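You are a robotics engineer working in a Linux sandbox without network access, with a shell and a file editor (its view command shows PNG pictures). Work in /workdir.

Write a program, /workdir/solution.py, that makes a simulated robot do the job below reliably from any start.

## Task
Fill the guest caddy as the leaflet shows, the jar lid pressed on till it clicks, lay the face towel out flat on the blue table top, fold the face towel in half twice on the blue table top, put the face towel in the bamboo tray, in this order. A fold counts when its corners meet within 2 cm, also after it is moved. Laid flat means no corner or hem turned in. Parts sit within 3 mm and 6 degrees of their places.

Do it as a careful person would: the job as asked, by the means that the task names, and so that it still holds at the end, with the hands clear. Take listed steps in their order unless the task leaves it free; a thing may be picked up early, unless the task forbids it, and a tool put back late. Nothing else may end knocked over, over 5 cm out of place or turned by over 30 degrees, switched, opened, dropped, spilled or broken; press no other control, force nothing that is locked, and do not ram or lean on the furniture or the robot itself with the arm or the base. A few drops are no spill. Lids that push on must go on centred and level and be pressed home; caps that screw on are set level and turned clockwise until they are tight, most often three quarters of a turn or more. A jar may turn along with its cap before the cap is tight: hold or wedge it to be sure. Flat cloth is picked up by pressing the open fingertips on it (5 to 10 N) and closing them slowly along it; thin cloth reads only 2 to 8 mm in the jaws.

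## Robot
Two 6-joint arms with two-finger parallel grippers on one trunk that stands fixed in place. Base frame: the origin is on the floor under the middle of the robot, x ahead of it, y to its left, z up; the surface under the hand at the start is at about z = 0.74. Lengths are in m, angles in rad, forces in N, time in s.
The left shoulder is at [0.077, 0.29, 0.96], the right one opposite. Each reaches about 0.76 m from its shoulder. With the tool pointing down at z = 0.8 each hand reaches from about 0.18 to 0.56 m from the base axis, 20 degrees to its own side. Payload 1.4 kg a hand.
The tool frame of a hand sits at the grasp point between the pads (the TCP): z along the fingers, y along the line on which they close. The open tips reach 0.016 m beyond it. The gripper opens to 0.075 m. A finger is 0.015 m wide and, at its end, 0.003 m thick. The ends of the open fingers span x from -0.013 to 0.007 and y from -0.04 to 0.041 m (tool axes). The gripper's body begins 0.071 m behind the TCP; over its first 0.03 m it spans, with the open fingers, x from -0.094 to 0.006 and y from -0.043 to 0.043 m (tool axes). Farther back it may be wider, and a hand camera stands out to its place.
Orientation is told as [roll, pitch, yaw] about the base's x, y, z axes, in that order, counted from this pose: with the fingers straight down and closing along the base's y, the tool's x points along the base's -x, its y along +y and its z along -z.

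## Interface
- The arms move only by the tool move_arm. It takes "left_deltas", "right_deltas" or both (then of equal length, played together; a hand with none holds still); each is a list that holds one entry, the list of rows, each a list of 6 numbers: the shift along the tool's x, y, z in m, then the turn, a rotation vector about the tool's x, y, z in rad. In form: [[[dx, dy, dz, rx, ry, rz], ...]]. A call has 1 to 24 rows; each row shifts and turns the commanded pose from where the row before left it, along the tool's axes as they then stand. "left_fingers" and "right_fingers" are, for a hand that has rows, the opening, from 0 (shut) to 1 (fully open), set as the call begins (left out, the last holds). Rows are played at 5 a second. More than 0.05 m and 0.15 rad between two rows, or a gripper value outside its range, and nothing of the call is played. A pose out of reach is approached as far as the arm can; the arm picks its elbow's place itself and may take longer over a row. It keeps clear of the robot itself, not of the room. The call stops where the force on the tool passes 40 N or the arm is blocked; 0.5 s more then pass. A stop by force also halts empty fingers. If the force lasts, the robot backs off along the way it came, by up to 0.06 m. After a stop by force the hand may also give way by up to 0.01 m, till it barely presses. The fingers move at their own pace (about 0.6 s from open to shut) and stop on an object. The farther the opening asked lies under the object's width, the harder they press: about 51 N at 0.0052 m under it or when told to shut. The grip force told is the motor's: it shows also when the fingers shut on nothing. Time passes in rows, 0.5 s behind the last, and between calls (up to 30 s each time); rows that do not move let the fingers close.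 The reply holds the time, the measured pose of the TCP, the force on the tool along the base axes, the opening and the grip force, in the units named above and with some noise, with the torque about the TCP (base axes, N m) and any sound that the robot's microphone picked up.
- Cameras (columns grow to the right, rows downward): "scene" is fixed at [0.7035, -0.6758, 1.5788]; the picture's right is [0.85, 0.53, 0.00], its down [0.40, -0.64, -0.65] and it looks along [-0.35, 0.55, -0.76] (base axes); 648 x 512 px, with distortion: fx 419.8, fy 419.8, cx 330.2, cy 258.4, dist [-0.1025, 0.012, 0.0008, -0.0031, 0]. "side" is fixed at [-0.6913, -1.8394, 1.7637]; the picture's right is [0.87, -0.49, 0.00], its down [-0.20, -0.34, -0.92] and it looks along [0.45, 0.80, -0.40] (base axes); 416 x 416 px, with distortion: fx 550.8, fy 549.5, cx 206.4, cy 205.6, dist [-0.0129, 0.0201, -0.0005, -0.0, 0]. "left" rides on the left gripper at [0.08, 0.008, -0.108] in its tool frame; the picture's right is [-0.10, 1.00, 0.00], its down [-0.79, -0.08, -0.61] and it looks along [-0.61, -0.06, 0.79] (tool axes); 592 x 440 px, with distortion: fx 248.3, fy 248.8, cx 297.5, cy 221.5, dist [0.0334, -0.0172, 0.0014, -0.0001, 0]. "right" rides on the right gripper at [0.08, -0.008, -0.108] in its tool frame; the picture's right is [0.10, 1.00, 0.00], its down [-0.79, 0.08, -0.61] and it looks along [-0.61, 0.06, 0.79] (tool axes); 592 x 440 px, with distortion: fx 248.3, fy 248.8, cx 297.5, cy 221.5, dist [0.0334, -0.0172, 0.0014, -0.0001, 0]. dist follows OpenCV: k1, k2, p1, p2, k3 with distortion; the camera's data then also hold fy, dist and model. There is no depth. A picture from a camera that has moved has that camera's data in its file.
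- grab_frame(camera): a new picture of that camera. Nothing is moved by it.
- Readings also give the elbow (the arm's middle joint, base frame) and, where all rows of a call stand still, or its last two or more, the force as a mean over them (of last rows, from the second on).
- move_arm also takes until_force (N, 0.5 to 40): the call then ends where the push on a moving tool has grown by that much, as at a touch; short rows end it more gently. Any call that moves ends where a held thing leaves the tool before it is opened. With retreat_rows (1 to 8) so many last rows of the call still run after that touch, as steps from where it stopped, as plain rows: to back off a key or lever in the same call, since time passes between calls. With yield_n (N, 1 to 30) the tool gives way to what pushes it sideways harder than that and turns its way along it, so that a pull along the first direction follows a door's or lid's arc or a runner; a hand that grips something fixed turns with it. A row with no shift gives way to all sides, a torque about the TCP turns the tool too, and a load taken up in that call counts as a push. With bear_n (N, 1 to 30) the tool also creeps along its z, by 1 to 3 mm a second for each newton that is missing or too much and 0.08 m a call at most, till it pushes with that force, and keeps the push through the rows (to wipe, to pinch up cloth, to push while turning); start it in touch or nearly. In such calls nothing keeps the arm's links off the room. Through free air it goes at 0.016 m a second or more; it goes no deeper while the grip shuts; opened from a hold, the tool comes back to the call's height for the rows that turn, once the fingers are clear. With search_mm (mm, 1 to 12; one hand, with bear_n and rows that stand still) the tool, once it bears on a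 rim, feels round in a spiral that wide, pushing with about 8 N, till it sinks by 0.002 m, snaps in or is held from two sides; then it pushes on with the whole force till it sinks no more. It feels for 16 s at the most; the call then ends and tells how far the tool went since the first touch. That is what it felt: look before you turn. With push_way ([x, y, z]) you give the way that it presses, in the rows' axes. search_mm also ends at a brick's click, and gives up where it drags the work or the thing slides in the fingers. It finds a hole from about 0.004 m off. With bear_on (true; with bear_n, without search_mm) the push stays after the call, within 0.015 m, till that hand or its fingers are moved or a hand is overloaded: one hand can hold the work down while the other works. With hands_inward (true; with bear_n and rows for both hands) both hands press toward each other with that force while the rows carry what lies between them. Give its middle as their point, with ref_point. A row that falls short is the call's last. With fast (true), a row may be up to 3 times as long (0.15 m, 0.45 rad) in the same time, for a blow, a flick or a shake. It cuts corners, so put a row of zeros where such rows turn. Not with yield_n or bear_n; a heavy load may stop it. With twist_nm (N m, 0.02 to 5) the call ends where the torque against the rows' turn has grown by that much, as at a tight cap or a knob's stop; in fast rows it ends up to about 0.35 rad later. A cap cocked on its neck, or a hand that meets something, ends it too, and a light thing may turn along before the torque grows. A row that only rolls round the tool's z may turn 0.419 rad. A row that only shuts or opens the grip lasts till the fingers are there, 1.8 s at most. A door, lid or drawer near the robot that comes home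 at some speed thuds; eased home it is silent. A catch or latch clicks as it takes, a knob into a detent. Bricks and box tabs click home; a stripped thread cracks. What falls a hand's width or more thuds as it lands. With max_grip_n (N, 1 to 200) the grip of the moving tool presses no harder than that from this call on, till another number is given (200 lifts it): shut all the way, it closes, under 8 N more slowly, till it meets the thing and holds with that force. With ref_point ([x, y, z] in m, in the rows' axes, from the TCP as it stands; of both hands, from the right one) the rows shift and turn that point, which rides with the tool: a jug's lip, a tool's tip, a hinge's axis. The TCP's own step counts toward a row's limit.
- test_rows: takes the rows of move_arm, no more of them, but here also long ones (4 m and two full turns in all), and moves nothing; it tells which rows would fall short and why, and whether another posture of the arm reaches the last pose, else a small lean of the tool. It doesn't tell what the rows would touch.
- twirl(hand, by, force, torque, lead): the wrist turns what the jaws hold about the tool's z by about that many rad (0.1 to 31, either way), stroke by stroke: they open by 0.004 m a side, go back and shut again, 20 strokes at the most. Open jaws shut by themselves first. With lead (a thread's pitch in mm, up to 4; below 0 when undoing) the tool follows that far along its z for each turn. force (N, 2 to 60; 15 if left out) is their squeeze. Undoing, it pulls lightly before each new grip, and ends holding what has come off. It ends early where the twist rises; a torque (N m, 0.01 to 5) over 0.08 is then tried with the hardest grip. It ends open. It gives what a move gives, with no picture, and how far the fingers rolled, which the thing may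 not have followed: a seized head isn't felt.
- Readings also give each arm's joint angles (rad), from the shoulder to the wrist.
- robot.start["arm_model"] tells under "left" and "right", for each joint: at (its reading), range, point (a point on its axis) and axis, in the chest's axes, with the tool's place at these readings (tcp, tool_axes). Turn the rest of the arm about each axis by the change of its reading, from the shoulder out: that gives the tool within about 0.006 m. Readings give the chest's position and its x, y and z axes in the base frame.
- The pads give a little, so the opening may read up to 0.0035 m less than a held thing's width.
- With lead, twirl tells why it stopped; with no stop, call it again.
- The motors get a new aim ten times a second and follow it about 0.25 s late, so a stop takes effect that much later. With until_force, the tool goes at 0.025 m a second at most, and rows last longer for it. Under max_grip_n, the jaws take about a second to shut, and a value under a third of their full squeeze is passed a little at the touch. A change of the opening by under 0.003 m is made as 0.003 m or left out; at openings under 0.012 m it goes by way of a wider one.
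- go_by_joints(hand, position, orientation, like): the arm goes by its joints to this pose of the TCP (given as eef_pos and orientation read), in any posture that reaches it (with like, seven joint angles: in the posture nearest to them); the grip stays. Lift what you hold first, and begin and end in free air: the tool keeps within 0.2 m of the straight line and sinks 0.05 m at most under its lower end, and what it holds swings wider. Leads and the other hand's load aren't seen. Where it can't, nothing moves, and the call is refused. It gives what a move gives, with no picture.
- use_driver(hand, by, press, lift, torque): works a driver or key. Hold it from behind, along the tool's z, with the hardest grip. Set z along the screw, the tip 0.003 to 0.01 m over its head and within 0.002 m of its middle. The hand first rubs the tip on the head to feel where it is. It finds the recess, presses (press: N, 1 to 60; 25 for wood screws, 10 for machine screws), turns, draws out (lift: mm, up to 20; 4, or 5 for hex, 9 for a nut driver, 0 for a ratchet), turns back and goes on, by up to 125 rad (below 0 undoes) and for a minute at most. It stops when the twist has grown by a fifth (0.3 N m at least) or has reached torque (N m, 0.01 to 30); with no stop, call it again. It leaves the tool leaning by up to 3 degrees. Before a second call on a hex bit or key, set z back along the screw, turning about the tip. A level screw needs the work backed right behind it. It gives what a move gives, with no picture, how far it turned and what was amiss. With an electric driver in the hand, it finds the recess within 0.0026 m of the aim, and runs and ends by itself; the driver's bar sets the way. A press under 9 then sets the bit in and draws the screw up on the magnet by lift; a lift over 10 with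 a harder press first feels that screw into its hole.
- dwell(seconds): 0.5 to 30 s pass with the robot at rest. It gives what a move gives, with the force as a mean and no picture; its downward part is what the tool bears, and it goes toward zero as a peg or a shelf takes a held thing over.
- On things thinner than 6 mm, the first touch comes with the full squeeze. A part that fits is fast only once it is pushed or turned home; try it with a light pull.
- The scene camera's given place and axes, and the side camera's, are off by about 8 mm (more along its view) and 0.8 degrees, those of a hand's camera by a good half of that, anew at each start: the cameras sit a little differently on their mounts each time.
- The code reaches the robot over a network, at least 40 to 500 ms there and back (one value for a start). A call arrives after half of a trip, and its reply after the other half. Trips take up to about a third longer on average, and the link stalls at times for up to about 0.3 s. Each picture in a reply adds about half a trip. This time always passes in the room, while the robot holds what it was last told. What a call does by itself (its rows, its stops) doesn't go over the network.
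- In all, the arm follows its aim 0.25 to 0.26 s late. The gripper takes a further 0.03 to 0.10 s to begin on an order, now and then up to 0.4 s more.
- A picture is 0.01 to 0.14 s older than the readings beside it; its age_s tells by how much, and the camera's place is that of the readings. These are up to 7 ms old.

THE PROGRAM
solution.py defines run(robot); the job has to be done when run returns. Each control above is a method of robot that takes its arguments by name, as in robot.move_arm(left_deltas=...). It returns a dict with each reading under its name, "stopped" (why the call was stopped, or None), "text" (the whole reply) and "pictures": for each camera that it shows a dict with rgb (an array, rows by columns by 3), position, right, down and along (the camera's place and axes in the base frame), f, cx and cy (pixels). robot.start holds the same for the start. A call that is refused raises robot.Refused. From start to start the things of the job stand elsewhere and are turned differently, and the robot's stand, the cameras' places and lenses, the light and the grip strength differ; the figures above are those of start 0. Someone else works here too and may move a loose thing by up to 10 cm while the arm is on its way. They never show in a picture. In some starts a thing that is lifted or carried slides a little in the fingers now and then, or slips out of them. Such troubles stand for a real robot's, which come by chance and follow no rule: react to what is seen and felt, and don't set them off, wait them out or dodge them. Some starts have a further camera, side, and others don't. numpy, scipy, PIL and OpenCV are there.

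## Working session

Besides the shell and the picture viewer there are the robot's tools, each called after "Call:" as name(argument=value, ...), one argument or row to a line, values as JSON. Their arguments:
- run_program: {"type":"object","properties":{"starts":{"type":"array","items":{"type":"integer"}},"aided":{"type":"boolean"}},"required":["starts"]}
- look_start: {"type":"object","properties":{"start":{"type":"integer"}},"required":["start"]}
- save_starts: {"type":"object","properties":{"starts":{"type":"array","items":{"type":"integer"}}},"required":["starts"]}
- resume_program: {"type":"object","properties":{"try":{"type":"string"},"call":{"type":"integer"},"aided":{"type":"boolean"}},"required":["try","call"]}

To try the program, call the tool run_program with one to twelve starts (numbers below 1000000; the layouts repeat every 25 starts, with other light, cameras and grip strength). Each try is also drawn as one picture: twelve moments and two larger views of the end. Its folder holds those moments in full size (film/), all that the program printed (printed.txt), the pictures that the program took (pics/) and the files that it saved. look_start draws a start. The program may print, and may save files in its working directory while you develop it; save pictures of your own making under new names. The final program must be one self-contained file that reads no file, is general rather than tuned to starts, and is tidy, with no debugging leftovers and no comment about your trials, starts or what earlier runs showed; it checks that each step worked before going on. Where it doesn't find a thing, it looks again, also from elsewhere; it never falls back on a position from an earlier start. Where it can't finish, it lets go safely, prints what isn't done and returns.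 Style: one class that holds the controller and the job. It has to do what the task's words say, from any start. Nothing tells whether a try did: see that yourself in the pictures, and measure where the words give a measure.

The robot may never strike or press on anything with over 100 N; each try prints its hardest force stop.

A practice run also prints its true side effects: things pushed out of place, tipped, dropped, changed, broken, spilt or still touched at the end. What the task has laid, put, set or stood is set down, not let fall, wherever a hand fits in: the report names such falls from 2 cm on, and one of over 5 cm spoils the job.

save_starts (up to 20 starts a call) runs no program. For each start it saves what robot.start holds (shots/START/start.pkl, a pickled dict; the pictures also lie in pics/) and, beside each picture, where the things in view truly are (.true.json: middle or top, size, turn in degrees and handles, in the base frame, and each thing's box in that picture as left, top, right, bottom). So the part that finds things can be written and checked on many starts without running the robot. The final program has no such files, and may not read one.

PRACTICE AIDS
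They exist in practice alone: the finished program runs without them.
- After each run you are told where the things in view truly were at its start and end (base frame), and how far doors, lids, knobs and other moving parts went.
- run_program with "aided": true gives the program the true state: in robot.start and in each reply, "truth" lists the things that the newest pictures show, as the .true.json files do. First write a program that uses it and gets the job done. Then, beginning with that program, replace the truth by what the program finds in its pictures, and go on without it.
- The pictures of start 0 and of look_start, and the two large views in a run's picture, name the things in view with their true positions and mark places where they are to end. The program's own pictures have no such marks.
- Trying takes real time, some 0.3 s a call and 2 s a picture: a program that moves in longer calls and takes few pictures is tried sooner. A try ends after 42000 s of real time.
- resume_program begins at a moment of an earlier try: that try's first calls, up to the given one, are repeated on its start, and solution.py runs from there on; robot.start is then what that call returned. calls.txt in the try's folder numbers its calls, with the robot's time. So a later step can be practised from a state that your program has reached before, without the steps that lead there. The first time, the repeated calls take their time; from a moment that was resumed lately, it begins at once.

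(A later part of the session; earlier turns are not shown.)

View /workdir/view/a.png

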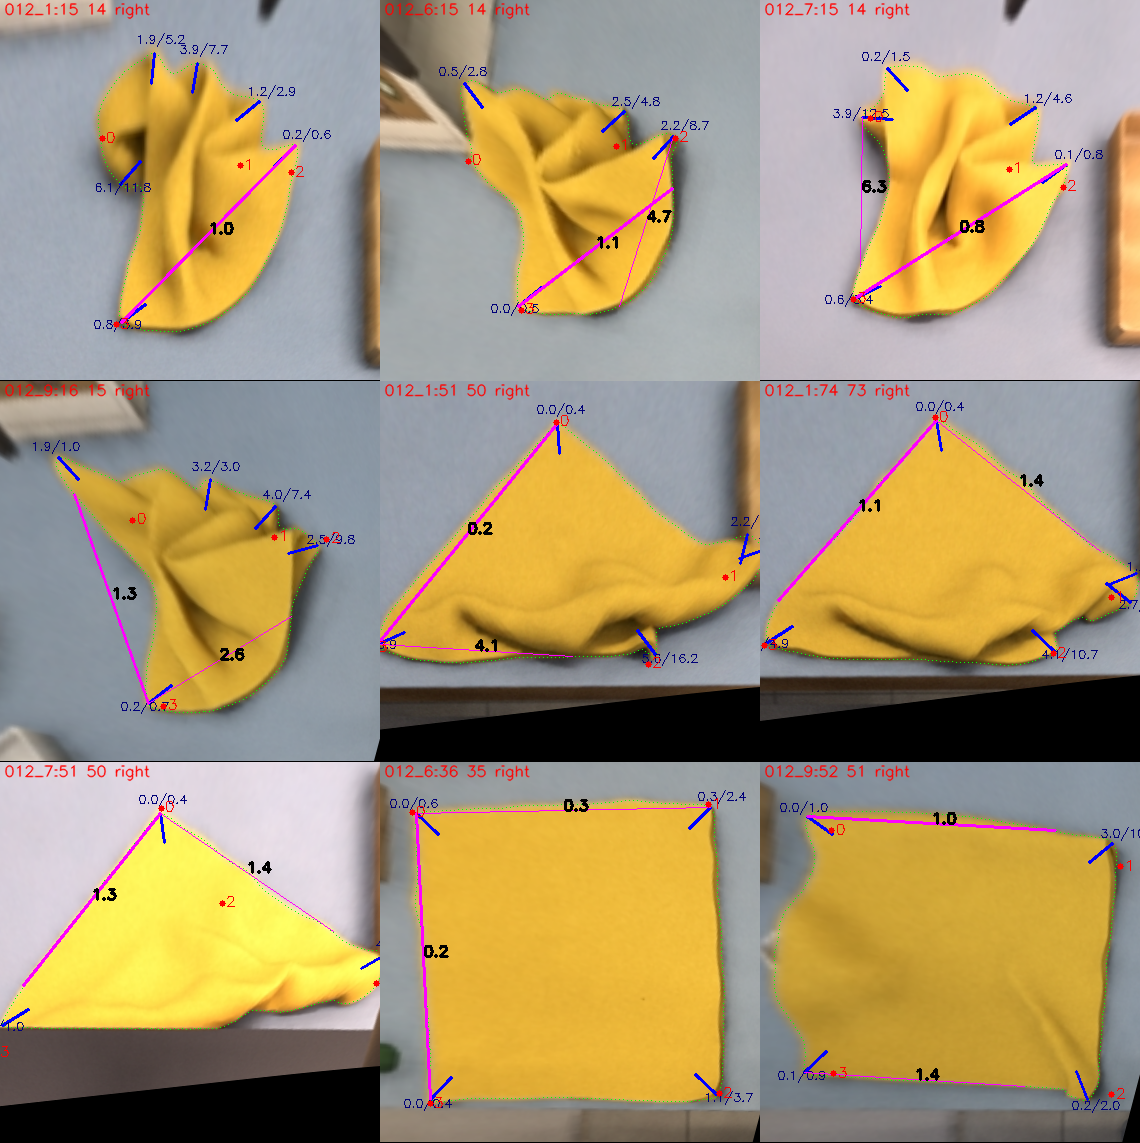

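```bash
cd /workdir && python - <<'EOF'
p='/workdir/src/35_cloth.py'; s=open(p).read()
s=s.replace('''    For each point, seen tells whether the views show what lies beyond it, and creased how
    sharply the cloth near it is shaded.
''','''    For each point, seen tells whether the views show what lies beyond it, and parallax how far
    they disagree about it, as they do where cloth stands off the table.
''')
a=s.index('    known = cv2.erode(known.astype'); b=s.index('def line_through')
s=s[:a]+'''    cells = tuple(np.round((points - PLAN[0, 0]) / 0.001).astype(int).T)
    depths = []
    for view, image in zip(views, images):
        share, known = plan_map([view], [image], z)
        inside, outside = (cv2.distanceTransform((~(known & side)).astype(np.uint8), cv2.DIST_L2, 3)
                           for side in (share <= 0.5, share > 0.5))
        shown = cv2.erode(known.astype(np.uint8), np.ones((9, 9), np.uint8))
        depths.append(np.where(shown, 0.001 * (inside - outside), np.nan)[cells])
    parallax = np.fmax.reduce(depths) - np.fmin.reduce(depths)
    return Record(points=points, seen=~np.isnan(parallax), parallax=np.nan_to_num(parallax),
                  area=abs(area), middle=points.mean(0))


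'''+s[b:]
s=s.replace("    share, known = plan_map(views, images, z)\n    mask = cv2.GaussianBlur(share, (0, 0), 1.0) > 0.5","    mask = cv2.GaussianBlur(plan_map(views, images, z)[0], (0, 0), 1.0) > 0.5")
a=s.index('def disc('); b=s.index('def cloth_outline'); s=s[:a]+s[b:]
s=s.replace("+ 0.3 * max(0.0, cloth.creased[i] - 1.5))","+ raised_doubt(cloth, i))")
s=s.replace('''                doubt=1.0 + corner.doubt + (240 - far) / 100
                + 0.3 * max(0.0, cloth.creased[run[far]] - 1.5)))''','''                doubt=1.0 + corner.doubt + (240 - far) / 100 + raised_doubt(cloth, run[far])
                + 4 * max(0.0, -turn[run[:far]].min() - 0.15)))''')
s=s.replace('''def cloth_corners(''','''def raised_doubt(cloth, i):
    return max(0.0, np.take(cloth.parallax, range(i - 20, i + 21), mode="wrap").max() / 0.006 - 1)


def cloth_corners(''')
open(p,'w').write(s)
p='/workdir/dev/lib.py'; s=open(p).read()
s=s.replace("cl.creased[c.index]","1000*cl.parallax[c.index]").replace("    for c in cloth_corners(cl):","    dots(o,px(cl.points[cl.parallax>.006][::4]),1,(255,255,0),1); dots(o,px(cl.points[cl.parallax>.012][::4]),1,(0,0,0),1)\n    for c in cloth_corners(cl):")
open(p,'w').write(s)

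p='/workdir/src/37_body.py'; s=open(p).read()
s=s.replace("(0.156, 0.46, 0.097)","(0.162, 0.46, 0.097)"); open(p,'w').write(s)
p='/workdir/src/57_plan.py'; s=open(p).read()
s=s.replace("and pose[0][2] > SAFE\n","and pose[0][2] > SAFE and eye[0] > STAND.half[0]\n")
a=s.index('    def travel('); b=s.index('    def vantage')
s=s[:a]+'''    def travel(self, goals, opening=None):
        """Takes hands to their poses by the lowest way that is clear."""
        fingers = None if opening is None else dict.fromkeys(goals, opening)
        width = opening or max(self.reading[hand + "_opening"] for hand in goals)
        for _ in range(2):
            ways = []
            for level in (0.0, 0.86, 0.9, 0.95, 1.0):
                paths = {hand: [self.lifted(hand, pose, level) for pose in (self.pose(hand), goal)]
                         * (level > 0) + [goal] for hand, goal in goals.items()}
                ways.append((self.leeway(paths, width), paths))
                if ways[-1][0] >= 0:
                    break
            leeway, paths = max(ways, key=lambda way: way[0])
            if leeway < -0.012:
                raise Trouble("no clear way for the " + " and ".join(goals) + " hand")
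            stop = self.move(paths, fingers=fingers)
            if not stop or all(norm(self.pose(hand)[0] - goals[hand][0]) < 0.012 for hand in goals):
                return
            if "out of reach" not in stop:
                break
        raise Trouble(stop)

'''+s[b:]
open(p,'w').write(s)
p='/workdir/src/60_find.py'; s=open(p).read()
s=s.replace('''            self.travel({hand: (np.array([x + 0.4 * shift, y - SIDE[hand] * shift, 0.99]),
                                tool_axes(yaw + 4 * shift, pitch))
''','''            self.travel({hand: self.lifted(hand, (at([x + 0.4 * shift, y - SIDE[hand] * shift], 0.99),
                                                  tool_axes(yaw + 4 * shift, pitch)), 0.0)
''')
open(p,'w').write(s)

p='/workdir/src/70_towel.py'; s=open(p).read()
s=s.replace('''            elif cloth.seen.mean() > 0.985:
                break
            else:
                points = cloth.points[~cloth.seen][::5]
''','''            elif cloth.seen.mean() < 0.985:
                points = cloth.points[~cloth.seen][::5]
            elif len(views) < 2:
                points = cloth.points[::20]
            else:
                break
''')
a=s.index('    def corner_spot'); b=s.index('    def holds_cloth')
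s=s[:a]+'''    def corner_spot(self, hand, corner, twist):
        spot = self.spot(hand, corner.xy + INSET * corner.inward,
                         heading(corner.inward) + SIDE[hand] * twist)
        return spot and Record(**vars(spot), corner=corner)

    def plan_lay(self, hem, square):
        """How the hands take a hem and lay it along the near side of the square; or None."""
        plans, side = [], unit(square[1] - square[0])
        for flip in (1, -1):
            options = {hand: [] for hand in HANDS}
            for hand, end, along, goal in zip(HANDS, hem.ends[::flip], hem.along[::flip],
                                              corners_of(square)):
                goal.xy = square[0] + side * (along if flip == 1 else TOWEL - along)
                for twist, cost in TWISTS.items():
                    take = self.corner_spot(hand, end, twist)
                    put = take and self.corner_spot(hand, goal, twist)
                    if put:
                        options[hand].append(Record(
                            take=take, put=put, cost=cost + take.cost + put.cost + 0.3 * (flip < 0)))
            plans.append(self.pair(options, "take", "put"))
        return min(filter(None, plans), key=plan_cost, default=None)

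    def pinch(self, spots):
        """Presses the open fingers on the cloth and shuts them."""
        self.travel({hand: raised(spot_pose(spot), 0.05) for hand, spot in spots.items()}, PINCH)
        for hand, spot in spots.items():
            spot.tip = spot.tip + at(corner_shift(self.look(hand), spot.corner), 0.0)
        poses = {hand: spot_pose(spot) for hand, spot in spots.items()}
        self.move({hand: [raised(pose, 0.03), pose] for hand, pose in poses.items()},
                  step=0.012, press=6.0, rest=1)
        self.grip(dict.fromkeys(spots, 0.0), max_grip_n=50.0)
        self.move({hand: [raised(pose, 0.015)] for hand, pose in poses.items()}, step=0.01)
        if not self.holds_cloth(spots):
            raise Trouble("missed the towel")

'''+s[b:]
s=s.replace('''        for choice in sorted(product(*options.values()), key=lambda c: sum(o.cost for o in c)):
            plan = dict(zip(options, choice))
''','''        plans = [dict(zip(options, choice)) for choice in product(*options.values())]
        for plan in sorted(plans, key=plan_cost):
''')
s=s.replace("        return self.move(paths, step=0.04)\n","        return self.move(paths, step=0.07)\n")
s+='''
    def withdraw(self, hands):
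        """Opens the fingers and lifts the hands clear of the cloth."""
        self.grip(dict.fromkeys(hands, PINCH), rows=2)
        self.move({hand: [self.lifted(hand, self.pose(hand), 0.84)] for hand in hands}, step=0.02)
'''
open(p,'w').write(s)
p='/workdir/src/37_body.py'; s=open(p).read()
s+='''

def plan_cost(plan):
    return sum(option.cost for option in plan.values())
'''; open(p,'w').write(s)
p='/workdir/src/35_cloth.py'; s=open(p).read()
s=s.replace('''def quadrangle(''','''def corner_shift(view, corner):
    """By how much a near view corrects a corner's place, or that of a place on a hem."""
    cloth = cloth_outline([view])
    if cloth is not None and cloth.seen.any():
        for places, within in (([other.xy for other in cloth_corners(cloth)], 0.02),
                               (cloth.points[cloth.seen], 0.015)):
            shift = min(np.reshape(places, (-1, 2)) - corner.xy, key=norm, default=np.ones(2))
            if norm(shift) < within:
                return shift
    raise Trouble("the towel is not where it was seen")


def quadrangle(''')
open(p,'w').write(s)

p='/workdir/dev/xw.py'; s=open(p).read()
s=s[:s.index('def lay(')]+'''def choose(J, cl, sq):
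    best = None
    for hem in hems(cl)[:12]:
        if best and best[0] < hem.doubt + 0.3: break
        plan = J.plan_lay(hem, sq)
        if plan and (best is None or hem.doubt + 0.4 * plan_cost(plan) < best[0]): best = hem.doubt + 0.4 * plan_cost(plan), hem, plan
    if best is None: raise Trouble('no plan')
    log('LAY doubt %.2f' % best[1].doubt, best[1].along, [e.xy for e in best[1].ends], {h: (round(o.take.yaw, 2), o.take.pitch, round(o.put.yaw, 2), o.put.pitch) for h, o in best[2].items()}, sq.mean(0))
    return best[2]
PATHS = {  # (ahead, height over table, step)
    'slow45': ([(0.30, 0.30), (0.04, 0.04)], 0.015),
    'fast45': ([(0.30, 0.335), (0.02, 0.06)], 0.045),
    'shallow': ([(0.30, 0.29), (0.22, 0.255), (0.03, 0.05)], 0.015),
    'fastshallow': ([(0.30, 0.30), (0.22, 0.255), (0.03, 0.05)], 0.04),
}
def lay(J, plan, sq, trials, gather=0.015):
    J.pinch({h: o.take for h, o in plan.items()})
    tw(J, 'pinched')
    ahead = unit(sq[3] - sq[0]); left = turned_left(ahead)
    G = [gather]
    def pt(h, d, z): return at(plan[h].put.tip[:2] + d * ahead - SIDE[h] * G[0] / 2 * left, TABLE + z)
    top = {h: Record(yaw=J.bearing(h, pt(h, 0.3, 0)) * 0.5 + 0.5 * plan[h].put.yaw, pitch=0.0) for h in HANDS}
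    now = {h: plan[h].take for h in HANDS}
    for name, G[0] in trials:
        path, step = PATHS[name]
        def first(h):
            t = J.tip(h); return [t, t + 0.04 * UP, at((t + pt(h, 0.15, 0)) / 2, 0.95), pt(h, 0.2, 0.33), pt(h, 0.28, 0.33), pt(h, *path[0])]
        if J.carry({h: first(h) for h in HANDS}, {h: (now[h], top[h]) for h in HANDS}, 0.025): raise Trouble('carry')
        J.robot.dwell(seconds=1.5); c0 = tw(J, 'hang')
        if J.carry({h: [J.tip(h), *[pt(h, *p) for p in path[1:]], pt(h, 0.0, 0.016)] for h in HANDS}, {h: (top[h], plan[h].put) for h in HANDS}, step): raise Trouble('carry')
        c = tw(J, 'laid'); now = {h: plan[h].put for h in HANDS}
        far = np.argsort(-c[:, 0])[:2]; far = far[np.argsort(-c[far, 1])]
        log('RESULT', name, G[0], 'open', J.robot.thing('face towel')['lies_open'], 'hang z', mm(c0[far, 2] - TABLE), 'dx', mm(c0[far, 0] - pt('left', 0.3, 0)[0]), 'far ahead of tips', mm(c[far, 0] - [J.tip(h)[0] for h in HANDS]), 'jaws', [J.reading[h + '_opening'] for h in HANDS])
    def pose(h, out, z):
        o = plan[h].put; return tip_at(pt(h, 0, 0)[:2] - out * o.corner.inward, z, tool_axes(o.yaw, o.pitch))
    J.move({h: [pose(h, 0.005, CLOTH + 0.008)] for h in HANDS}, step=0.01)
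    J.move({h: [pose(h, 0.015, CLOTH + 0.012), pose(h, 0.015, CLOTH + 0.06)] for h in HANDS}, step=0.007, fingers=dict.fromkeys(HANDS, 0.025))
'''
open(p,'w').write(s)
EOF
cat > dev/x6.py <<'EOF'
def main(robot):
    J = GuestCaddyJob(robot)
    J.find(['caddy', 'tray'], HANDS)
    for n in SEATS:
        t = true_of(J, n)
        if t: J.things[n] = Record(p=t[0], axes=yawed(t[1]))
    rng = np.random.default_rng(int(robot.start['left_eef_pos'][0] * 1e4))
    sq = J.towel_place(); cl, q = seen(J, 'start', sq + [0.04, 0]); full = False
    for i in range(4):
        try:
            plan = choose(J, cl, sq)
            whole = norm(plan['left'].put.tip - plan['right'].put.tip) > 0.26 and cl.area > 0.06
            trials = [(n, g) for g in (0.005, 0.025) for n in PATHS] if whole else [('fastshallow', 0.015)]
            lay(J, plan, sq, [trials[k] for k in rng.permutation(len(trials))]); full = whole
        except Trouble as e:
            log('TROUBLE', e); J.withdraw(HANDS)
        cl, q = seen(J, 'FLAT', sq)
        if full: break
    J.park(*HANDS)
run = tapped(main)
EOF
cat > dev/t_lay.py <<'EOF'
# kinematic dry run of the lay
import sys; sys.argv=[sys.argv[0],'1']+sys.argv[1:]
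from sim import *
def mm(v): return np.round(np.asarray(v) * 1000, 1).tolist()
exec(open('/workdir/dev/xw.py').read())
tw=lambda *a,**k:np.zeros((4,3)); seen=lambda *a,**k:0
Kin.dwell=lambda s,**k:0; Kin.thing=lambda s,n:dict(lies_open=0)
corner_shift=lambda *a:np.zeros(2)
import lib; lib.corner_shift=corner_shift
for s in map(int,sys.argv[2:]):
    J,T=true_job(s); J.robot=Kin(J); J.look=lambda h:0; J.holds_cloth=lambda h:True
    for n in SEATS: J.things[n]=J.seat(n)
    J.park(*HANDS); c=np.array(T['face towel']['own_corners'])[:,:2]; m=np.array(T['face towel']['centre'][:2])
    t0=time.time(); sq=J.towel_place()
    plan=J.plan_lay(Record(ends=[Record(xy=c[i],inward=unit(m-c[i])) for i in (3,2)],along=(0,TOWEL)),sq)
    try: lay(J,plan,sq,[(n,.01) for n in PATHS][:2]); J.withdraw(HANDS)
    except Trouble as e: print('TROUBLE',e)
    print(s,c[3],c[2],J.robot.rows,'%.1fs'%(time.time()-t0))
EOF
python dev/t_lay.py 1 6 7 15 2>&1 | cut -c1-200; python dev/t_cl2.py 0.19 3 012_1:15 012_6:15 && dev/build.sh dev/spy.py dev/xw.py dev/x6.py
```

```text
RESULT slow45 0.01 open 0 hang z [-740.0, -740.0] dx [-591.3, -591.3] far ahead of tips [-289.6, -291.9] jaws [0.0, 0.0]
RESULT fast45 0.01 open 0 hang z [-740.0, -740.0] dx [-591.3, -591.3] far ahead of tips [-286.9, -287.1] jaws [0.0, 0.0]
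1 [ 0.39 -0.12] [ 0.55 -0.3 ] 147 8.0s
RESULT slow45 0.01 open 0 hang z [-740.0, -740.0] dx [-541.3, -541.3] far ahead of tips [-239.1, -240.6] jaws [0.0, 0.0]
RESULT fast45 0.01 open 0 hang z [-740.0, -740.0] dx [-541.3, -541.3] far ahead of tips [-236.6, -236.6] jaws [0.0, 0.0]
6 [0.41 0.06] [ 0.58 -0.1 ] 145 6.6s
RESULT slow45 0.01 open 0 hang z [-740.0, -740.0] dx [-541.3, -541.3] far ahead of tips [-239.3, -242.4] jaws [0.0, 0.0]
RESULT fast45 0.01 open 0 hang z [-740.0, -740.0] dx [-541.3, -541.3] far ahead of tips [-236.8, -237.7] jaws [0.0, 0.0]
7 [ 0.34 -0.16] [ 0.45 -0.37] 155 8.0s
RESULT slow45 0.01 open 0 hang z [-740.0, -740.0] dx [-521.3, -521.3] far ahead of tips [-216.8, -216.6] jaws [0.0, 0.0]
RESULT fast45 0.01 open 0 hang z [-740.0, -740.0] dx [-521.3, -521.3] far ahead of tips [-216.8, -216.6] jaws [0.0, 0.0]
15 [0.28 0.04] [ 0.48 -0.08] 150 6.5s
1730 solution.py
```

Call:
run_program(
  starts=[1,6,7,15,32,40],
  aided=true,
)

```text
start 1: the program ran to its end; ended at 200 s after 90 calls; force stops 0; side effects: none; picture: runs/013_start1/film.png
truly, at the start (base frame, m): tooth mug middle [0.414, 0.314, 0.782], turned -97.0 degrees; balm jar middle [0.301, 0.327, 0.767], turned -106.0 degrees; soap dish middle [0.385, 0.088, 0.753], turned -152.0 degrees; lotion bottle middle [0.445, 0.168, 0.784], turned -90.0 degrees; guest soap middle [0.39, 0.394, 0.751], turned -112.0 degrees; jar lid middle [0.341, 0.194, 0.747], turned -49.0 degrees; face towel middle [0.511, -0.2, 0.762], its own corners [[0.58, -0.107, 0.743], [0.553, -0.245, 0.743], [0.546, -0.296, 0.744], [0.394, -0.121, 0.749]], 31% lying open; blue table top top [0.63, -0.12, 0.74], turned -90.0 degrees; bamboo tray top [0.455, -0.47, 0.745], turned -90.0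 degrees; guest caddy middle [0.53, 0.19, 0.751], turned -90.0 degrees; bamboo tray middle [0.455, -0.47, 0.751], turned -90.0 degrees
truly, at the end (base frame, m): tooth mug middle [0.414, 0.314, 0.782], turned -97.0 degrees; balm jar middle [0.301, 0.327, 0.767], turned -106.0 degrees; soap dish middle [0.385, 0.088, 0.753], turned -152.0 degrees; lotion bottle middle [0.445, 0.168, 0.784], turned -90.0 degrees; guest soap middle [0.39, 0.394, 0.751], turned -112.0 degrees; jar lid middle [0.341, 0.194, 0.747], turned -49.0 degrees; face towel middle [0.388, -0.12, 0.746], its own corners [[0.552, 0.002, 0.744], [0.451, -0.156, 0.743], [0.229, -0.231, 0.726], [0.353, -0.046, 0.755]], 79% lying open; blue table top top [0.63, -0.12, 0.74], turned -90.0 degrees; bamboo tray top [0.455, -0.47, 0.745], turned -90.0 degrees; bamboo tray middle [0.455, -0.47, 0.751], turned -90.0 degrees; guest caddy middle [0.53, 0.19, 0.751], turned -90.0 degrees

start 6: the program ran to its end; ended at 191 s after 67 calls; force stops 0; side effects: none; picture: runs/013_start6/film.png
truly, at the start (base frame, m): tooth mug middle [0.426, 0.554, 0.782], turned 162.0 degrees; balm jar middle [0.328, 0.45, 0.767], turned 18.0 degrees; soap dish middle [0.294, 0.345, 0.753], turned 9.0 degrees; lotion bottle middle [0.255, 0.212, 0.784], turned -48.0 degrees; guest soap middle [0.258, 0.562, 0.751], turned 3.0 degrees; jar lid middle [0.385, 0.342, 0.747], turned -173.0 degrees; face towel middle [0.525, -0.006, 0.761], its own corners [[0.555, 0.11, 0.743], [0.57, -0.038, 0.743], [0.578, -0.097, 0.748], [0.406, 0.057, 0.749]], 33% lying open; blue table top top [0.58, 0.03, 0.74], turned -90.0 degrees; bamboo tray top [0.405, -0.32, 0.745], turned -90.0 degrees; bamboo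 tray middle [0.405, -0.32, 0.751], turned -90.0 degrees; guest caddy middle [0.48, 0.34, 0.751], turned -90.0 degrees
truly, at the end (base frame, m): tooth mug middle [0.426, 0.554, 0.782], turned 162.0 degrees; balm jar middle [0.328, 0.45, 0.767], turned 18.0 degrees; soap dish middle [0.294, 0.345, 0.753], turned 9.0 degrees; lotion bottle middle [0.255, 0.212, 0.784], turned -48.0 degrees; guest soap middle [0.258, 0.562, 0.751], turned 3.0 degrees; jar lid middle [0.385, 0.342, 0.747], turned -173.0 degrees; face towel middle [0.525, -0.006, 0.761], its own corners [[0.555, 0.11, 0.743], [0.57, -0.038, 0.743], [0.578, -0.097, 0.748], [0.406, 0.057, 0.749]], 33% lying open; bamboo tray top [0.405, -0.32, 0.745], turned -90.0 degrees; bamboo tray middle [0.405, -0.32, 0.751], turned -90.0 degrees; guest caddy middle [0.48, 0.34, 0.751], turned -90.0 degrees; leaflet middle [0.671, 0.308, 0.873], turned -93.0 degrees

start 7: the program ran to its end; ended at 125 s after 61 calls; force stops 0; side effects: none; picture: runs/013_start7/film.png
truly, at the start (base frame, m): tooth mug middle [0.402, 0.377, 0.782], turned 29.0 degrees; balm jar middle [0.385, 0.21, 0.767], turned -111.0 degrees; soap dish middle [0.301, 0.107, 0.753], turned -19.0 degrees; lotion bottle middle [0.39, 0.053, 0.784], turned 155.0 degrees; guest soap middle [0.266, 0.241, 0.751], turned -28.0 degrees; jar lid middle [0.286, 0.332, 0.747], turned 150.0 degrees; face towel middle [0.444, -0.266, 0.759], its own corners [[0.523, -0.179, 0.743], [0.472, -0.318, 0.743], [0.454, -0.372, 0.747], [0.342, -0.162, 0.749]], 35% lying open; blue table top top [0.58, -0.17, 0.74], turned -90.0 degrees; bamboo tray top [0.405, -0.52, 0.745], turned -90.0 degrees; guest caddy middle [0.48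, 0.14, 0.751], turned -90.0 degrees
truly, at the end (base frame, m): tooth mug middle [0.402, 0.377, 0.782], turned 29.0 degrees; balm jar middle [0.385, 0.21, 0.767], turned -111.0 degrees; soap dish middle [0.301, 0.107, 0.753], turned -19.0 degrees; lotion bottle middle [0.39, 0.053, 0.784], turned 155.0 degrees; guest soap middle [0.266, 0.241, 0.751], turned -28.0 degrees; jar lid middle [0.286, 0.332, 0.747], turned 150.0 degrees; face towel middle [0.346, -0.17, 0.749], its own corners [[0.512, -0.063, 0.744], [0.361, -0.173, 0.745], [0.244, -0.237, 0.743], [0.214, -0.044, 0.744]], 66% lying open; blue table top top [0.58, -0.17, 0.74], turned -90.0 degrees; bamboo tray top [0.405, -0.52, 0.745], turned -90.0 degrees; guest caddy middle [0.48, 0.14, 0.751], turned -90.0 degrees; leaflet middle [0.744, 0.088, 0.873], turned -78.0 degrees
ution.py", line 1669, in seen
    cl = J.see_towel(points); q = quadrangle(cl); tw(J, tag)
  File "solution.py", line 1442, in see_towel
    self.park(OTHER[hand])
    ~~~~~~~~~^^^^^^^^^^^^^
  File "solution.py", line 1217, in park
    self.travel(goals, OPENING)
    ~~~~~~~~~~~^^^^^^^^^^^^^^^^
  File "solution.py", line 1631, in g
    try: r = f(self, *a, **k)
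             ~^^^^^^^^^^^^^^^
  File "solution.py", line 1190, in travel
    raise Trouble(stop)
<run_path>.Trouble: stopped in row 2 (left hand): the arm was blocked (arm near the other arm); the commanded pose is now the measured one

start 15: the program ran to its end; ended at 109 s after 56 calls; force stops 0; side effects: none; picture: runs/013_start15/film.png
truly, at the start (base frame, m): tooth mug middle [0.229, 0.432, 0.782], turned -3.0 degrees; balm jar middle [0.325, 0.409, 0.767], turned -77.0 degrees; soap dish middle [0.297, 0.264, 0.753], turned -113.0 degrees; lotion bottle middle [0.22, 0.306, 0.784], turned -90.0 degrees; guest soap middle [0.224, 0.524, 0.751], turned -160.0 degrees; jar lid middle [0.39, 0.57, 0.747], turned -75.0 degrees; face towel middle [0.419, 0.001, 0.76], its own corners [[0.451, 0.113, 0.743], [0.476, -0.032, 0.743], [0.484, -0.084, 0.749], [0.282, 0.04, 0.748]], 35% lying open; blue table top top [0.53, 0.03, 0.74], turned -90.0 degrees; bamboo tray top [0.355, -0.32, 0.745], turned -90.0 degrees; guest caddy middle [0.43, 0.34, 0.751], turned -90.0 degrees; bamboo tray middle [0.355, -0.32, 0.751], turned -90.0 degrees; leaflet middle [0.688, 0.348, 0.873], turned -107.0 degrees
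truly, at the end (base frame, m): tooth mug middle [0.229, 0.432, 0.782], turned -3.0 degrees; balm jar middle [0.325, 0.409, 0.767], turned -77.0 degrees; soap dish middle [0.297, 0.264, 0.753], turned -113.0 degrees; lotion bottle middle [0.22, 0.306, 0.784], turned -90.0 degrees; guest soap middle [0.224, 0.524, 0.751], turned -160.0 degrees; jar lid middle [0.39, 0.57, 0.747], turned -75.0 degrees; face towel middle [0.419, 0.001, 0.76], its own corners [[0.451, 0.113, 0.743], [0.476, -0.032, 0.743], [0.484, -0.084, 0.749], [0.282, 0.04, 0.748]], 35% lying open; blue table top top [0.53, 0.03, 0.74], turned -90.0 degrees; bamboo tray top [0.355, -0.32, 0.745], turned -90.0 degrees; bamboo tray middle [0.355, -0.32, 0.751], turned -90.0 degrees; guest caddy middle [0.43, 0.34, 0.751], turned -90.0 degrees; leaflet middle [0.688, 0.348, 0.873], turned -107.0 degrees

start 32: the program ran to its end; ended at 328 s after 130 calls; force stops 0; side effects: none; picture: runs/013_start32/film.png
truly, at the start (base frame, m): tooth mug middle [0.402, 0.377, 0.782], turned 29.0 degrees; balm jar middle [0.385, 0.21, 0.767], turned -111.0 degrees; soap dish middle [0.301, 0.107, 0.753], turned -19.0 degrees; lotion bottle middle [0.39, 0.053, 0.784], turned 155.0 degrees; guest soap middle [0.266, 0.241, 0.751], turned -28.0 degrees; jar lid middle [0.286, 0.332, 0.747], turned 150.0 degrees; face towel middle [0.444, -0.266, 0.759], its own corners [[0.523, -0.179, 0.743], [0.472, -0.318, 0.743], [0.454, -0.372, 0.747], [0.342, -0.162, 0.749]], 35% lying open; blue table top top [0.58, -0.17, 0.74], turned -90.0 degrees; bamboo tray top [0.405, -0.52, 0.745], turned -90.0 degrees; guest caddy middle [0.48, 0.14, 0.751], turned -90.0 degrees; bamboo tray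 middle [0.405, -0.52, 0.751], turned -90.0 degrees
truly, at the end (base frame, m): tooth mug middle [0.402, 0.377, 0.782], turned 29.0 degrees; balm jar middle [0.385, 0.21, 0.767], turned -111.0 degrees; soap dish middle [0.301, 0.107, 0.753], turned -19.0 degrees; lotion bottle middle [0.39, 0.053, 0.784], turned 155.0 degrees; guest soap middle [0.266, 0.241, 0.751], turned -28.0 degrees; jar lid middle [0.286, 0.332, 0.747], turned 150.0 degrees; face towel middle [0.326, -0.179, 0.745], its own corners [[0.259, -0.336, 0.747], [0.458, -0.321, 0.746], [0.454, -0.025, 0.743], [0.251, -0.047, 0.751]], 79% lying open; blue table top top [0.58, -0.17, 0.74], turned -90.0 degrees; bamboo tray top [0.405, -0.52, 0.745], turned -90.0 degrees; bamboo tray middle [0.405, -0.52, 0.751], turned -90.0 degrees; guest caddy middle [0.48, 0.14, 0.751], turned -90.0 degrees

start 40: the program ran to its end; ended at 94 s after 56 calls; force stops 0; side effects: none; picture: runs/013_start40/film.png
truly, at the start (base frame, m): tooth mug middle [0.229, 0.432, 0.782], turned -3.0 degrees; balm jar middle [0.325, 0.409, 0.767], turned -77.0 degrees; soap dish middle [0.297, 0.264, 0.753], turned -113.0 degrees; lotion bottle middle [0.22, 0.306, 0.784], turned -90.0 degrees; guest soap middle [0.224, 0.524, 0.751], turned -160.0 degrees; jar lid middle [0.39, 0.57, 0.747], turned -75.0 degrees; face towel middle [0.419, 0.001, 0.76], its own corners [[0.451, 0.113, 0.743], [0.476, -0.032, 0.743], [0.484, -0.084, 0.749], [0.282, 0.04, 0.748]], 35% lying open; blue table top top [0.53, 0.03, 0.74], turned -90.0 degrees; bamboo tray top [0.355, -0.32, 0.745], turned -90.0 degrees; guest caddy middle [0.43, 0.34, 0.751], turned -90.0 degrees; bamboo tray middle [0.355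, -0.32, 0.751], turned -90.0 degrees; leaflet middle [0.688, 0.348, 0.873], turned -107.0 degrees
truly, at the end (base frame, m): tooth mug middle [0.229, 0.432, 0.782], turned -3.0 degrees; balm jar middle [0.325, 0.409, 0.767], turned -77.0 degrees; soap dish middle [0.297, 0.264, 0.753], turned -113.0 degrees; lotion bottle middle [0.22, 0.306, 0.784], turned -90.0 degrees; guest soap middle [0.224, 0.524, 0.751], turned -160.0 degrees; jar lid middle [0.39, 0.57, 0.747], turned -75.0 degrees; face towel middle [0.419, 0.001, 0.76], its own corners [[0.451, 0.113, 0.743], [0.476, -0.032, 0.743], [0.484, -0.084, 0.749], [0.282, 0.04, 0.748]], 35% lying open; blue table top top [0.53, 0.03, 0.74], turned -90.0 degrees; bamboo tray top [0.355, -0.32, 0.745], turned -90.0 degrees; bamboo tray middle [0.355, -0.32, 0.751], turned -90.0 degrees; guest caddy middle [0.43, 0.34, 0.751], turned -90.0 degrees; leaflet middle [0.688, 0.348, 0.873], turned -107.0 degrees
```

```bash
cd /workdir && cat > dev/lg.sh <<'EOF'
#!/bin/bash
# lg.sh RUN pattern width starts...
r=$1; pat=$2; w=$3; shift 3
for d in /workdir/runs/${r}_start*; do s=${d##*start}; if [ $# -gt 0 ] && [[ ! " $* " =~ " $s " ]]; then continue; fi; echo "== $s"; grep -E "$pat" $d/log.txt | sed 's/array//g; s/np.float64//g; s/, /,/g' | cut -c1-$w; done
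EOF
chmod +x dev/lg.sh; dev/lg.sh 013 'LAY|RESULT|FLAT|TROUBLE|STOP|TEXT|pinched' 210
```

```text
== 1
[18 30] LAY doubt 2.39 (0.0,0.3) [([ 0.397,-0.125]),([ 0.58 ,-0.311])] {'left': (-0.99,0.3,-0.79,0.0),'right': (1.49,0.15,-0.01,0.0)} [ 0.428 -0.14 ]
[21 37] TROUBLE the towel is not where it was seen
[30 60] FLAT open 0.31 top 0.806 [[580,-107,743],[553,-245,743],[546,-296,744],[394,-121,749]] sides [140.6,51.5,231.8,186.6] jaws [0.0749,0.0749]
[30 60] LAY doubt 4.43 (0.0,0.19119999999999998) [([ 0.396,-0.126]),([ 0.468,-0.279])] {'left': (-0.95,0.3,-0.79,0.0),'right': (0.28,0.0,-0.78,0.0)} [ 0.428 -0.14 ]
[37 78] pinched open 0.28 top 0.805 [[580,-106,744],[558,-244,743],[517,-298,745],[397,-118,756]] sides [139.7,67.8,216.6,183.8] jaws [0.0035,0.0055]
[42 91] RESULT fastshallow 0.015 open 0.64 hang z [33.0,135.0] dx [57.9,-27.1] far ahead of tips [260.0,143.6] jaws [0.0035,0.0051]
[51 110] FLAT open 0.72 top 0.779 [[551,-5,743],[435,-169,743],[303,-256,743],[260,20,743]] sides [200.9,158.1,279.3,292.1] jaws [0.0749,0.0749]
[51 110] LAY doubt 1.10 (0.0,0.2512) [([0.265,0.017]),([ 0.3  ,-0.226])] {'left': (-0.81,0.0,-0.79,0.0),'right': (0.36,0.0,-0.01,0.0)} [ 0.428 -0.14 ]
[58 126] pinched open 0.64 top 0.779 [[538,4,743],[435,-169,743],[313,-225,743],[257,7,758]] sides [201.3,134.2,239.1,281.4] jaws [0.0039,0.0074]
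[63 139] RESULT fastshallow 0.015 open 0.68 hang z [42.0,112.0] dx [35.9,12.9] far ahead of tips [263.4,160.0] jaws [0.0035,0.007]
[72 156] FLAT open 0.74 top 0.779 [[551,-31,743],[451,-182,743],[258,-265,743],[262,8,743]] sides [181.1,210.1,273.0,291.6] jaws [0.0749,0.0749]
[72 156] LAY doubt 0.27 (0.0,0.3) [([ 0.55 ,-0.039]),([ 0.263,-0.002])] {'left': (-0.98,0.45,0.78,0.0),'right': (-0.72,0.0,0.79,0.0)} [ 0.428 -0.14 ]
[79 172] pinched open 0.76 top 0.764 [[528,-41,747],[453,-177,743],[229,-233,722],[265,11,748]] sides [155.4,231.8,248.0,268.1] jaws [0.0023,0.0035]
[80 176] TEXT right hand out of reach,approached as far as the arm can: row 5 (row 5: the arm would meet the other arm; short by 0.006 m and 0.017 rad)
[80 176] TROUBLE carry
[89 194] FLAT open 0.79 top 0.765 [[552,2,744],[451,-156,743],[229,-231,726],[353,-46,755]] sides [187.5,234.9,224.6,205.0] jaws [0.0749,0.0749]
== 15
[19 32] TROUBLE no plan
[28 50] FLAT open 0.35 top 0.802 [[451,113,743],[476,-32,743],[484,-84,749],[282,40,748]] sides [147.1,53.0,237.0,184.2] jaws [0.075,0.075]
[28 50] TROUBLE no plan
[37 68] FLAT open 0.35 top 0.802 [[451,113,743],[476,-32,743],[484,-84,749],[282,40,748]] sides [147.1,53.0,237.0,184.2] jaws [0.075,0.075]
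[37 68] TROUBLE no plan
[46 87] FLAT open 0.35 top 0.802 [[451,113,743],[476,-32,743],[484,-84,749],[282,40,748]] sides [147.1,53.0,237.0,184.2] jaws [0.075,0.075]
[46 87] TROUBLE no plan
[55 105] FLAT open 0.35 top 0.802 [[451,113,743],[476,-32,743],[484,-84,749],[282,40,748]] sides [147.1,53.0,237.0,184.2] jaws [0.075,0.075]
== 32
[18 31] LAY doubt 2.67 (0.0,0.3) [([ 0.342,-0.162]),([ 0.482,-0.385])] {'left': (-1.13,0.45,-0.79,-0.2),'right': (-0.2,0.0,-1.56,0.0)} [ 0.381 -0.18 ]
[21 41] TROUBLE the towel is not where it was seen
[30 64] FLAT open 0.35 top 0.792 [[523,-179,743],[472,-318,743],[454,-372,747],[342,-162,749]] sides [148.1,57.1,238.0,181.9] jaws [0.075,0.075]
[30 64] LAY doubt 3.95 (0.0,0.19119999999999998) [([ 0.343,-0.158]),([ 0.379,-0.325])] {'left': (-1.11,0.45,-0.79,-0.2),'right': (0.2,0.0,-0.78,-0.2)} [ 0.381 -0.18 ]
[37 86] pinched open 0.33 top 0.79 [[527,-175,743],[477,-320,743],[434,-362,751],[347,-153,751]] sides [153.4,60.6,226.4,181.5] jaws [0.0031,0.006]
[42 100] RESULT fastshallow 0.015 open 0.6 hang z [32.0,121.0] dx [53.5,20.5] far ahead of tips [271.5,153.3] jaws [0.0024,0.0048]
[51 121] FLAT open 0.66 top 0.784 [[517,-61,745],[396,-192,743],[293,-271,743],[223,-25,743]] sides [178.3,129.8,255.8,296.2] jaws [0.075,0.0746]
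[51 121] LAY doubt 0.55 (0.0,0.3) [([ 0.513,-0.068]),([ 0.222,-0.03 ])] {'left': (-1.63,0.0,-1.59,0.0),'right': (1.4,0.15,-1.56,0.0)} [ 0.381 -0.18 ]
[58 134] pinched open 0.65 top 0.783 [[498,-57,757],[396,-192,743],[266,-282,743],[239,-33,757]] sides [169.8,158.1,250.9,260.1] jaws [0.0026,0.0026]
[59 137] TEXT left hand out of reach,approached as far as the arm can: row 4 (row 4: the arm would meet the other arm; short by 0.012 m and 0.017 rad)
[59 137] TROUBLE carry
[68 154] FLAT open 0.73 top 0.78 [[520,-59,746],[397,-192,743],[254,-279,743],[230,2,743]] sides [181.2,167.4,282.0,296.4] jaws [0.0746,0.0745]
[68 154] LAY doubt 0.96 (0.0,0.3) [([ 0.516,-0.064]),([ 0.231,-0.002])] {'left': (-1.73,0.0,-1.59,0.0),'right': (1.35,0.15,-1.56,0.0)} [ 0.381 -0.18 ]
[75 167] pinched open 0.7 top 0.78 [[502,-62,771],[396,-191,743],[236,-274,743],[244,-7,771]] sides [169.3,180.2,268.6,263.8] jaws [0.0024,0.0036]
[82 188] RESULT shallow 0.025 open 0.67 hang z [67.0,57.0] dx [27.5,-6.5] far ahead of tips [204.3,192.8] jaws [0.0024,0.0034]
[87 202] RESULT fast45 0.025 open 0.67 hang z [94.0,107.0] dx [48.5,-13.5] far ahead of tips [217.3,170.3] jaws [0.0024,0.0032]
[93 220] RESULT shallow 0.005 open 0.77 hang z [66.0,49.0] dx [40.5,24.5] far ahead of tips [208.6,225.3] jaws [0.0024,0.0032]
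[99 238] RESULT slow45 0.025 open 0.77 hang z [68.0,60.0] dx [24.5,23.5] far ahead of tips [222.7,236.8] jaws [0.0024,0.0032]
[104 251] RESULT fastshallow 0.025 open 0.78 hang z [67.0,60.0] dx [30.5,33.5] far ahead of tips [220.3,235.7] jaws [0.0024,0.0032]
[110 269] RESULT slow45 0.005 open 0.8 hang z [67.0,60.0] dx [0.5,29.5] far ahead of tips [221.9,236.6] jaws [0.0024,0.0031]
[115 283] RESULT fastshallow 0.005 open 0.78 hang z [63.0,58.0] dx [1.5,27.5] far ahead of tips [222.8,233.4] jaws [0.0024,0.0031]
[120 297] RESULT fast45 0.005 open 0.78 hang z [101.0,91.0] dx [-10.5,10.5] far ahead of tips [209.6,223.9] jaws [0.0024,0.0031]
[129 322] FLAT open 0.79 top 0.772 [[259,-336,747],[458,-321,746],[454,-25,743],[251,-47,751]] sides [199.6,296.0,204.3,289.1] jaws [0.075,0.0746]
== 40
[19 27] TROUBLE no plan
[28 43] FLAT open 0.35 top 0.802 [[451,113,743],[476,-32,743],[484,-84,749],[282,40,748]] sides [147.1,53.0,237.0,184.2] jaws [0.0749,0.0749]
[28 43] TROUBLE no plan
[37 58] FLAT open 0.35 top 0.802 [[451,113,743],[476,-32,743],[484,-84,749],[282,40,748]] sides [147.1,53.0,237.0,184.2] jaws [0.0749,0.0749]
[37 58] TROUBLE no plan
[46 74] FLAT open 0.35 top 0.802 [[451,113,743],[476,-32,743],[484,-84,749],[282,40,748]] sides [147.1,53.0,237.0,184.2] jaws [0.0749,0.0749]
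[46 74] TROUBLE no plan
[55 90] FLAT open 0.35 top 0.802 [[451,113,743],[476,-32,743],[484,-84,749],[282,40,748]] sides [147.1,53.0,237.0,184.2] jaws [0.0749,0.0749]
== 6
[18 28] LAY doubt 7.66 (0.0,0.2412) [([0.409,0.046]),([ 0.525,-0.13 ])] {'left': (-0.81,0.0,-0.79,-0.2),'right': (0.37,0.15,-0.78,-0.2)} [0.384 0.01 ]
[21 51] TROUBLE the towel is not where it was seen
[30 68] FLAT open 0.33 top 0.807 [[555,110,743],[570,-38,743],[578,-97,748],[406,57,749]] sides [148.8,59.7,230.9,158.3] jaws [0.0751,0.0751]
[30 68] LAY doubt 7.79 (0.0,0.2412) [([0.409,0.046]),([ 0.524,-0.13 ])] {'left': (-0.83,0.0,-0.79,-0.2),'right': (0.36,0.15,-0.78,-0.2)} [0.384 0.01 ]
[33 90] TROUBLE the towel is not where it was seen
[42 107] FLAT open 0.33 top 0.807 [[555,110,743],[570,-38,743],[578,-97,748],[406,57,749]] sides [148.8,59.7,230.9,158.3] jaws [0.0751,0.0751]
[42 107] LAY doubt 6.40 (0.0,0.2412) [([0.409,0.049]),([ 0.527,-0.125])] {'left': (-0.81,0.0,-0.79,-0.2),'right': (0.35,0.15,-0.78,-0.2)} [0.384 0.01 ]
[45 131] TROUBLE the towel is not where it was seen
[54 148] FLAT open 0.33 top 0.807 [[555,110,743],[570,-38,743],[578,-97,748],[406,57,749]] sides [148.8,59.7,230.9,158.3] jaws [0.0751,0.0751]
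[54 148] LAY doubt 7.33 (0.0,0.2412) [([0.41 ,0.046]),([ 0.527,-0.129])] {'left': (-0.82,0.0,-0.79,-0.2),'right': (0.35,0.15,-0.78,-0.2)} [0.384 0.01 ]
[57 170] TROUBLE the towel is not where it was seen
[66 187] FLAT open 0.33 top 0.807 [[555,110,743],[570,-38,743],[578,-97,748],[406,57,749]] sides [148.8,59.7,230.9,158.3] jaws [0.0751,0.0751]
== 7
[18 28] LAY doubt 1.77 (0.0,0.3) [([ 0.343,-0.161]),([ 0.48 ,-0.385])] {'left': (-1.17,0.45,-0.79,-0.2),'right': (-0.18,0.0,-1.56,0.0)} [ 0.382 -0.18 ]
[21 33] TROUBLE the towel is not where it was seen
[30 56] FLAT open 0.35 top 0.792 [[523,-179,743],[472,-318,743],[454,-372,747],[342,-162,749]] sides [148.1,57.1,238.0,181.9] jaws [0.0749,0.0749]
[30 56] LAY doubt 4.34 (0.0,0.19119999999999998) [([ 0.343,-0.157]),([ 0.379,-0.324])] {'left': (-1.07,0.3,-0.79,-0.2),'right': (0.21,0.0,-0.78,-0.2)} [ 0.382 -0.18 ]
[37 73] pinched open 0.31 top 0.79 [[524,-176,743],[474,-319,743],[411,-361,744],[341,-161,764]] sides [151.5,75.7,212.8,184.8] jaws [0.0036,0.007]
[42 86] RESULT fastshallow 0.015 open 0.58 hang z [46.0,129.0] dx [39.4,24.4] far ahead of tips [263.2,117.5] jaws [0.0029,0.0068]
[51 106] FLAT open 0.66 top 0.79 [[512,-63,744],[361,-173,745],[244,-237,743],[214,-44,744]] sides [186.8,133.4,195.3,298.6] jaws [0.0749,0.0749]
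[51 106] LAY doubt 0.97 (0.0,0.3) [([ 0.511,-0.071]),([ 0.215,-0.049])] {'left': (-1.58,0.0,-1.59,0.0),'right': (2.16,0.0,-0.78,-0.2)} [ 0.382 -0.18 ]
[52 113] TEXT right hand out of reach,approached as far as the arm can: row 21 (row 21: the arm would meet the other arm; short by 0.008 m and 0.035 rad)
[55 115] TEXT right hand out of reach,approached as far as the arm can: row 4 (row 4: the arm would meet the other arm; short by 0.013 m and 0.017 rad)
[57 117] TROUBLE missed the towel
[59 120] TEXT left hand out of reach,approached as far as the arm can: row 2 (row 2: the arm would meet the other arm; short by 0.014 m and 0.0 rad)
[60 122] TEXT left hand out of reach,approached as far as the arm can: row 1 (row 1: the arm would meet the other arm; short by 0.032 m and 0.0 rad)
[61 124] STOP stopped in row 2 (left hand): the arm was blocked (arm near the other arm); the commanded pose is now the measured one
[61 124] TROUBLE in travel stopped in row 2 (left hand): the arm was blocked (arm near the other arm); the commanded pose is now the measured one
    cl,q = seen(J,'FLAT',sq)
```

```bash
cd /workdir && cat > dev/t_cl2.py <<'EOF'
# top views of the run of hand pictures that ends at or before a call, with true corners: half cols run_start:call[:maxviews] ...
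from lib import *
C={}
def views_at(a):
    r,n,*m=a.split(':'); n=int(n); r=r.replace("_","_start"); m=int(m[0]) if m else 6
    D=C[r]=C.get(r) or run_log(r); calls=D['calls']; V=[]; t=None
    isv=lambda n:calls[n-1][0]=='grab_frame' and calls[n-1][1]['camera'] in HANDS
    while not isv(n): n-=1
    while len(V)<m:
        J,h,rr=restore(r,n,D); V.insert(0,J.look(h)); t=t or towel_truth(rr)
        k=next((k for k in (2,3) if isv(n-k) and not isv(n-1)),None)
        if k is None or isv(n-k-1): break
        n-=k
    return J,V,t
if __name__=='__main__':
    ims=[];labs=[]
    half=float(sys.argv[1]); cols=int(sys.argv[2])
    for a in sys.argv[3:]:
        J,V,t=views_at(a); cl=cloth_outline(V)
        if cl is None: print(a,'none'); continue
        print(a,[(v.hand,v.place.round(2).tolist(),v.landmarks) for v in V])
        ims.append(draw_cloth(V[:1],cl,t,half)); labs.append(f'{a} {len(V)}')
    montage(ims,cols,'view/a.png',1.0,None,labs)
EOF
python dev/pics.py 013_start1 4 1.0 150,80,480,400 40 61 013_start7:40 013_start32:80 013_start32:91 013_start32:108 013_start32:110 013_start32:75; cp view/a.png view/b.png;  python dev/t_cl2.py 0.19 3 013_1:18 013_6:18 013_7:18 013_15:19 013_1:51 013_1:72 013_32:129 013_6:21:1 013_1:21:1
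```

```text
013_1:18 [('right', [0.22, -0.14, 0.95], ['caddy']), ('left', [0.38, 0.03, 1.05], [])]
013_6:18 [('right', [0.27, -0.37, 1.09], ['caddy']), ('left', [0.36, 0.19, 0.95], [])]
013_7:18 [('right', [0.18, -0.18, 0.95], ['caddy']), ('left', [0.32, -0.03, 1.03], [])]
013_15:19 [('right', [0.26, -0.39, 1.08], ['caddy']), ('left', [0.24, 0.2, 0.95], [])]
013_1:51 [('right', [0.18, -0.14, 0.95], ['caddy']), ('left', [0.17, -0.16, 1.01], [])]
013_1:72 [('right', [0.17, -0.14, 0.95], ['caddy']), ('left', [0.18, 0.14, 0.98], [])]
013_32:129 [('right', [0.28, -0.43, 1.05], ['caddy']), ('left', [0.18, -0.1, 1.01], [])]
013_6:21:1 [('right', [0.43, -0.16, 0.91], [])]
013_1:21:1 [('right', [0.57, -0.4, 0.91], [])]
```

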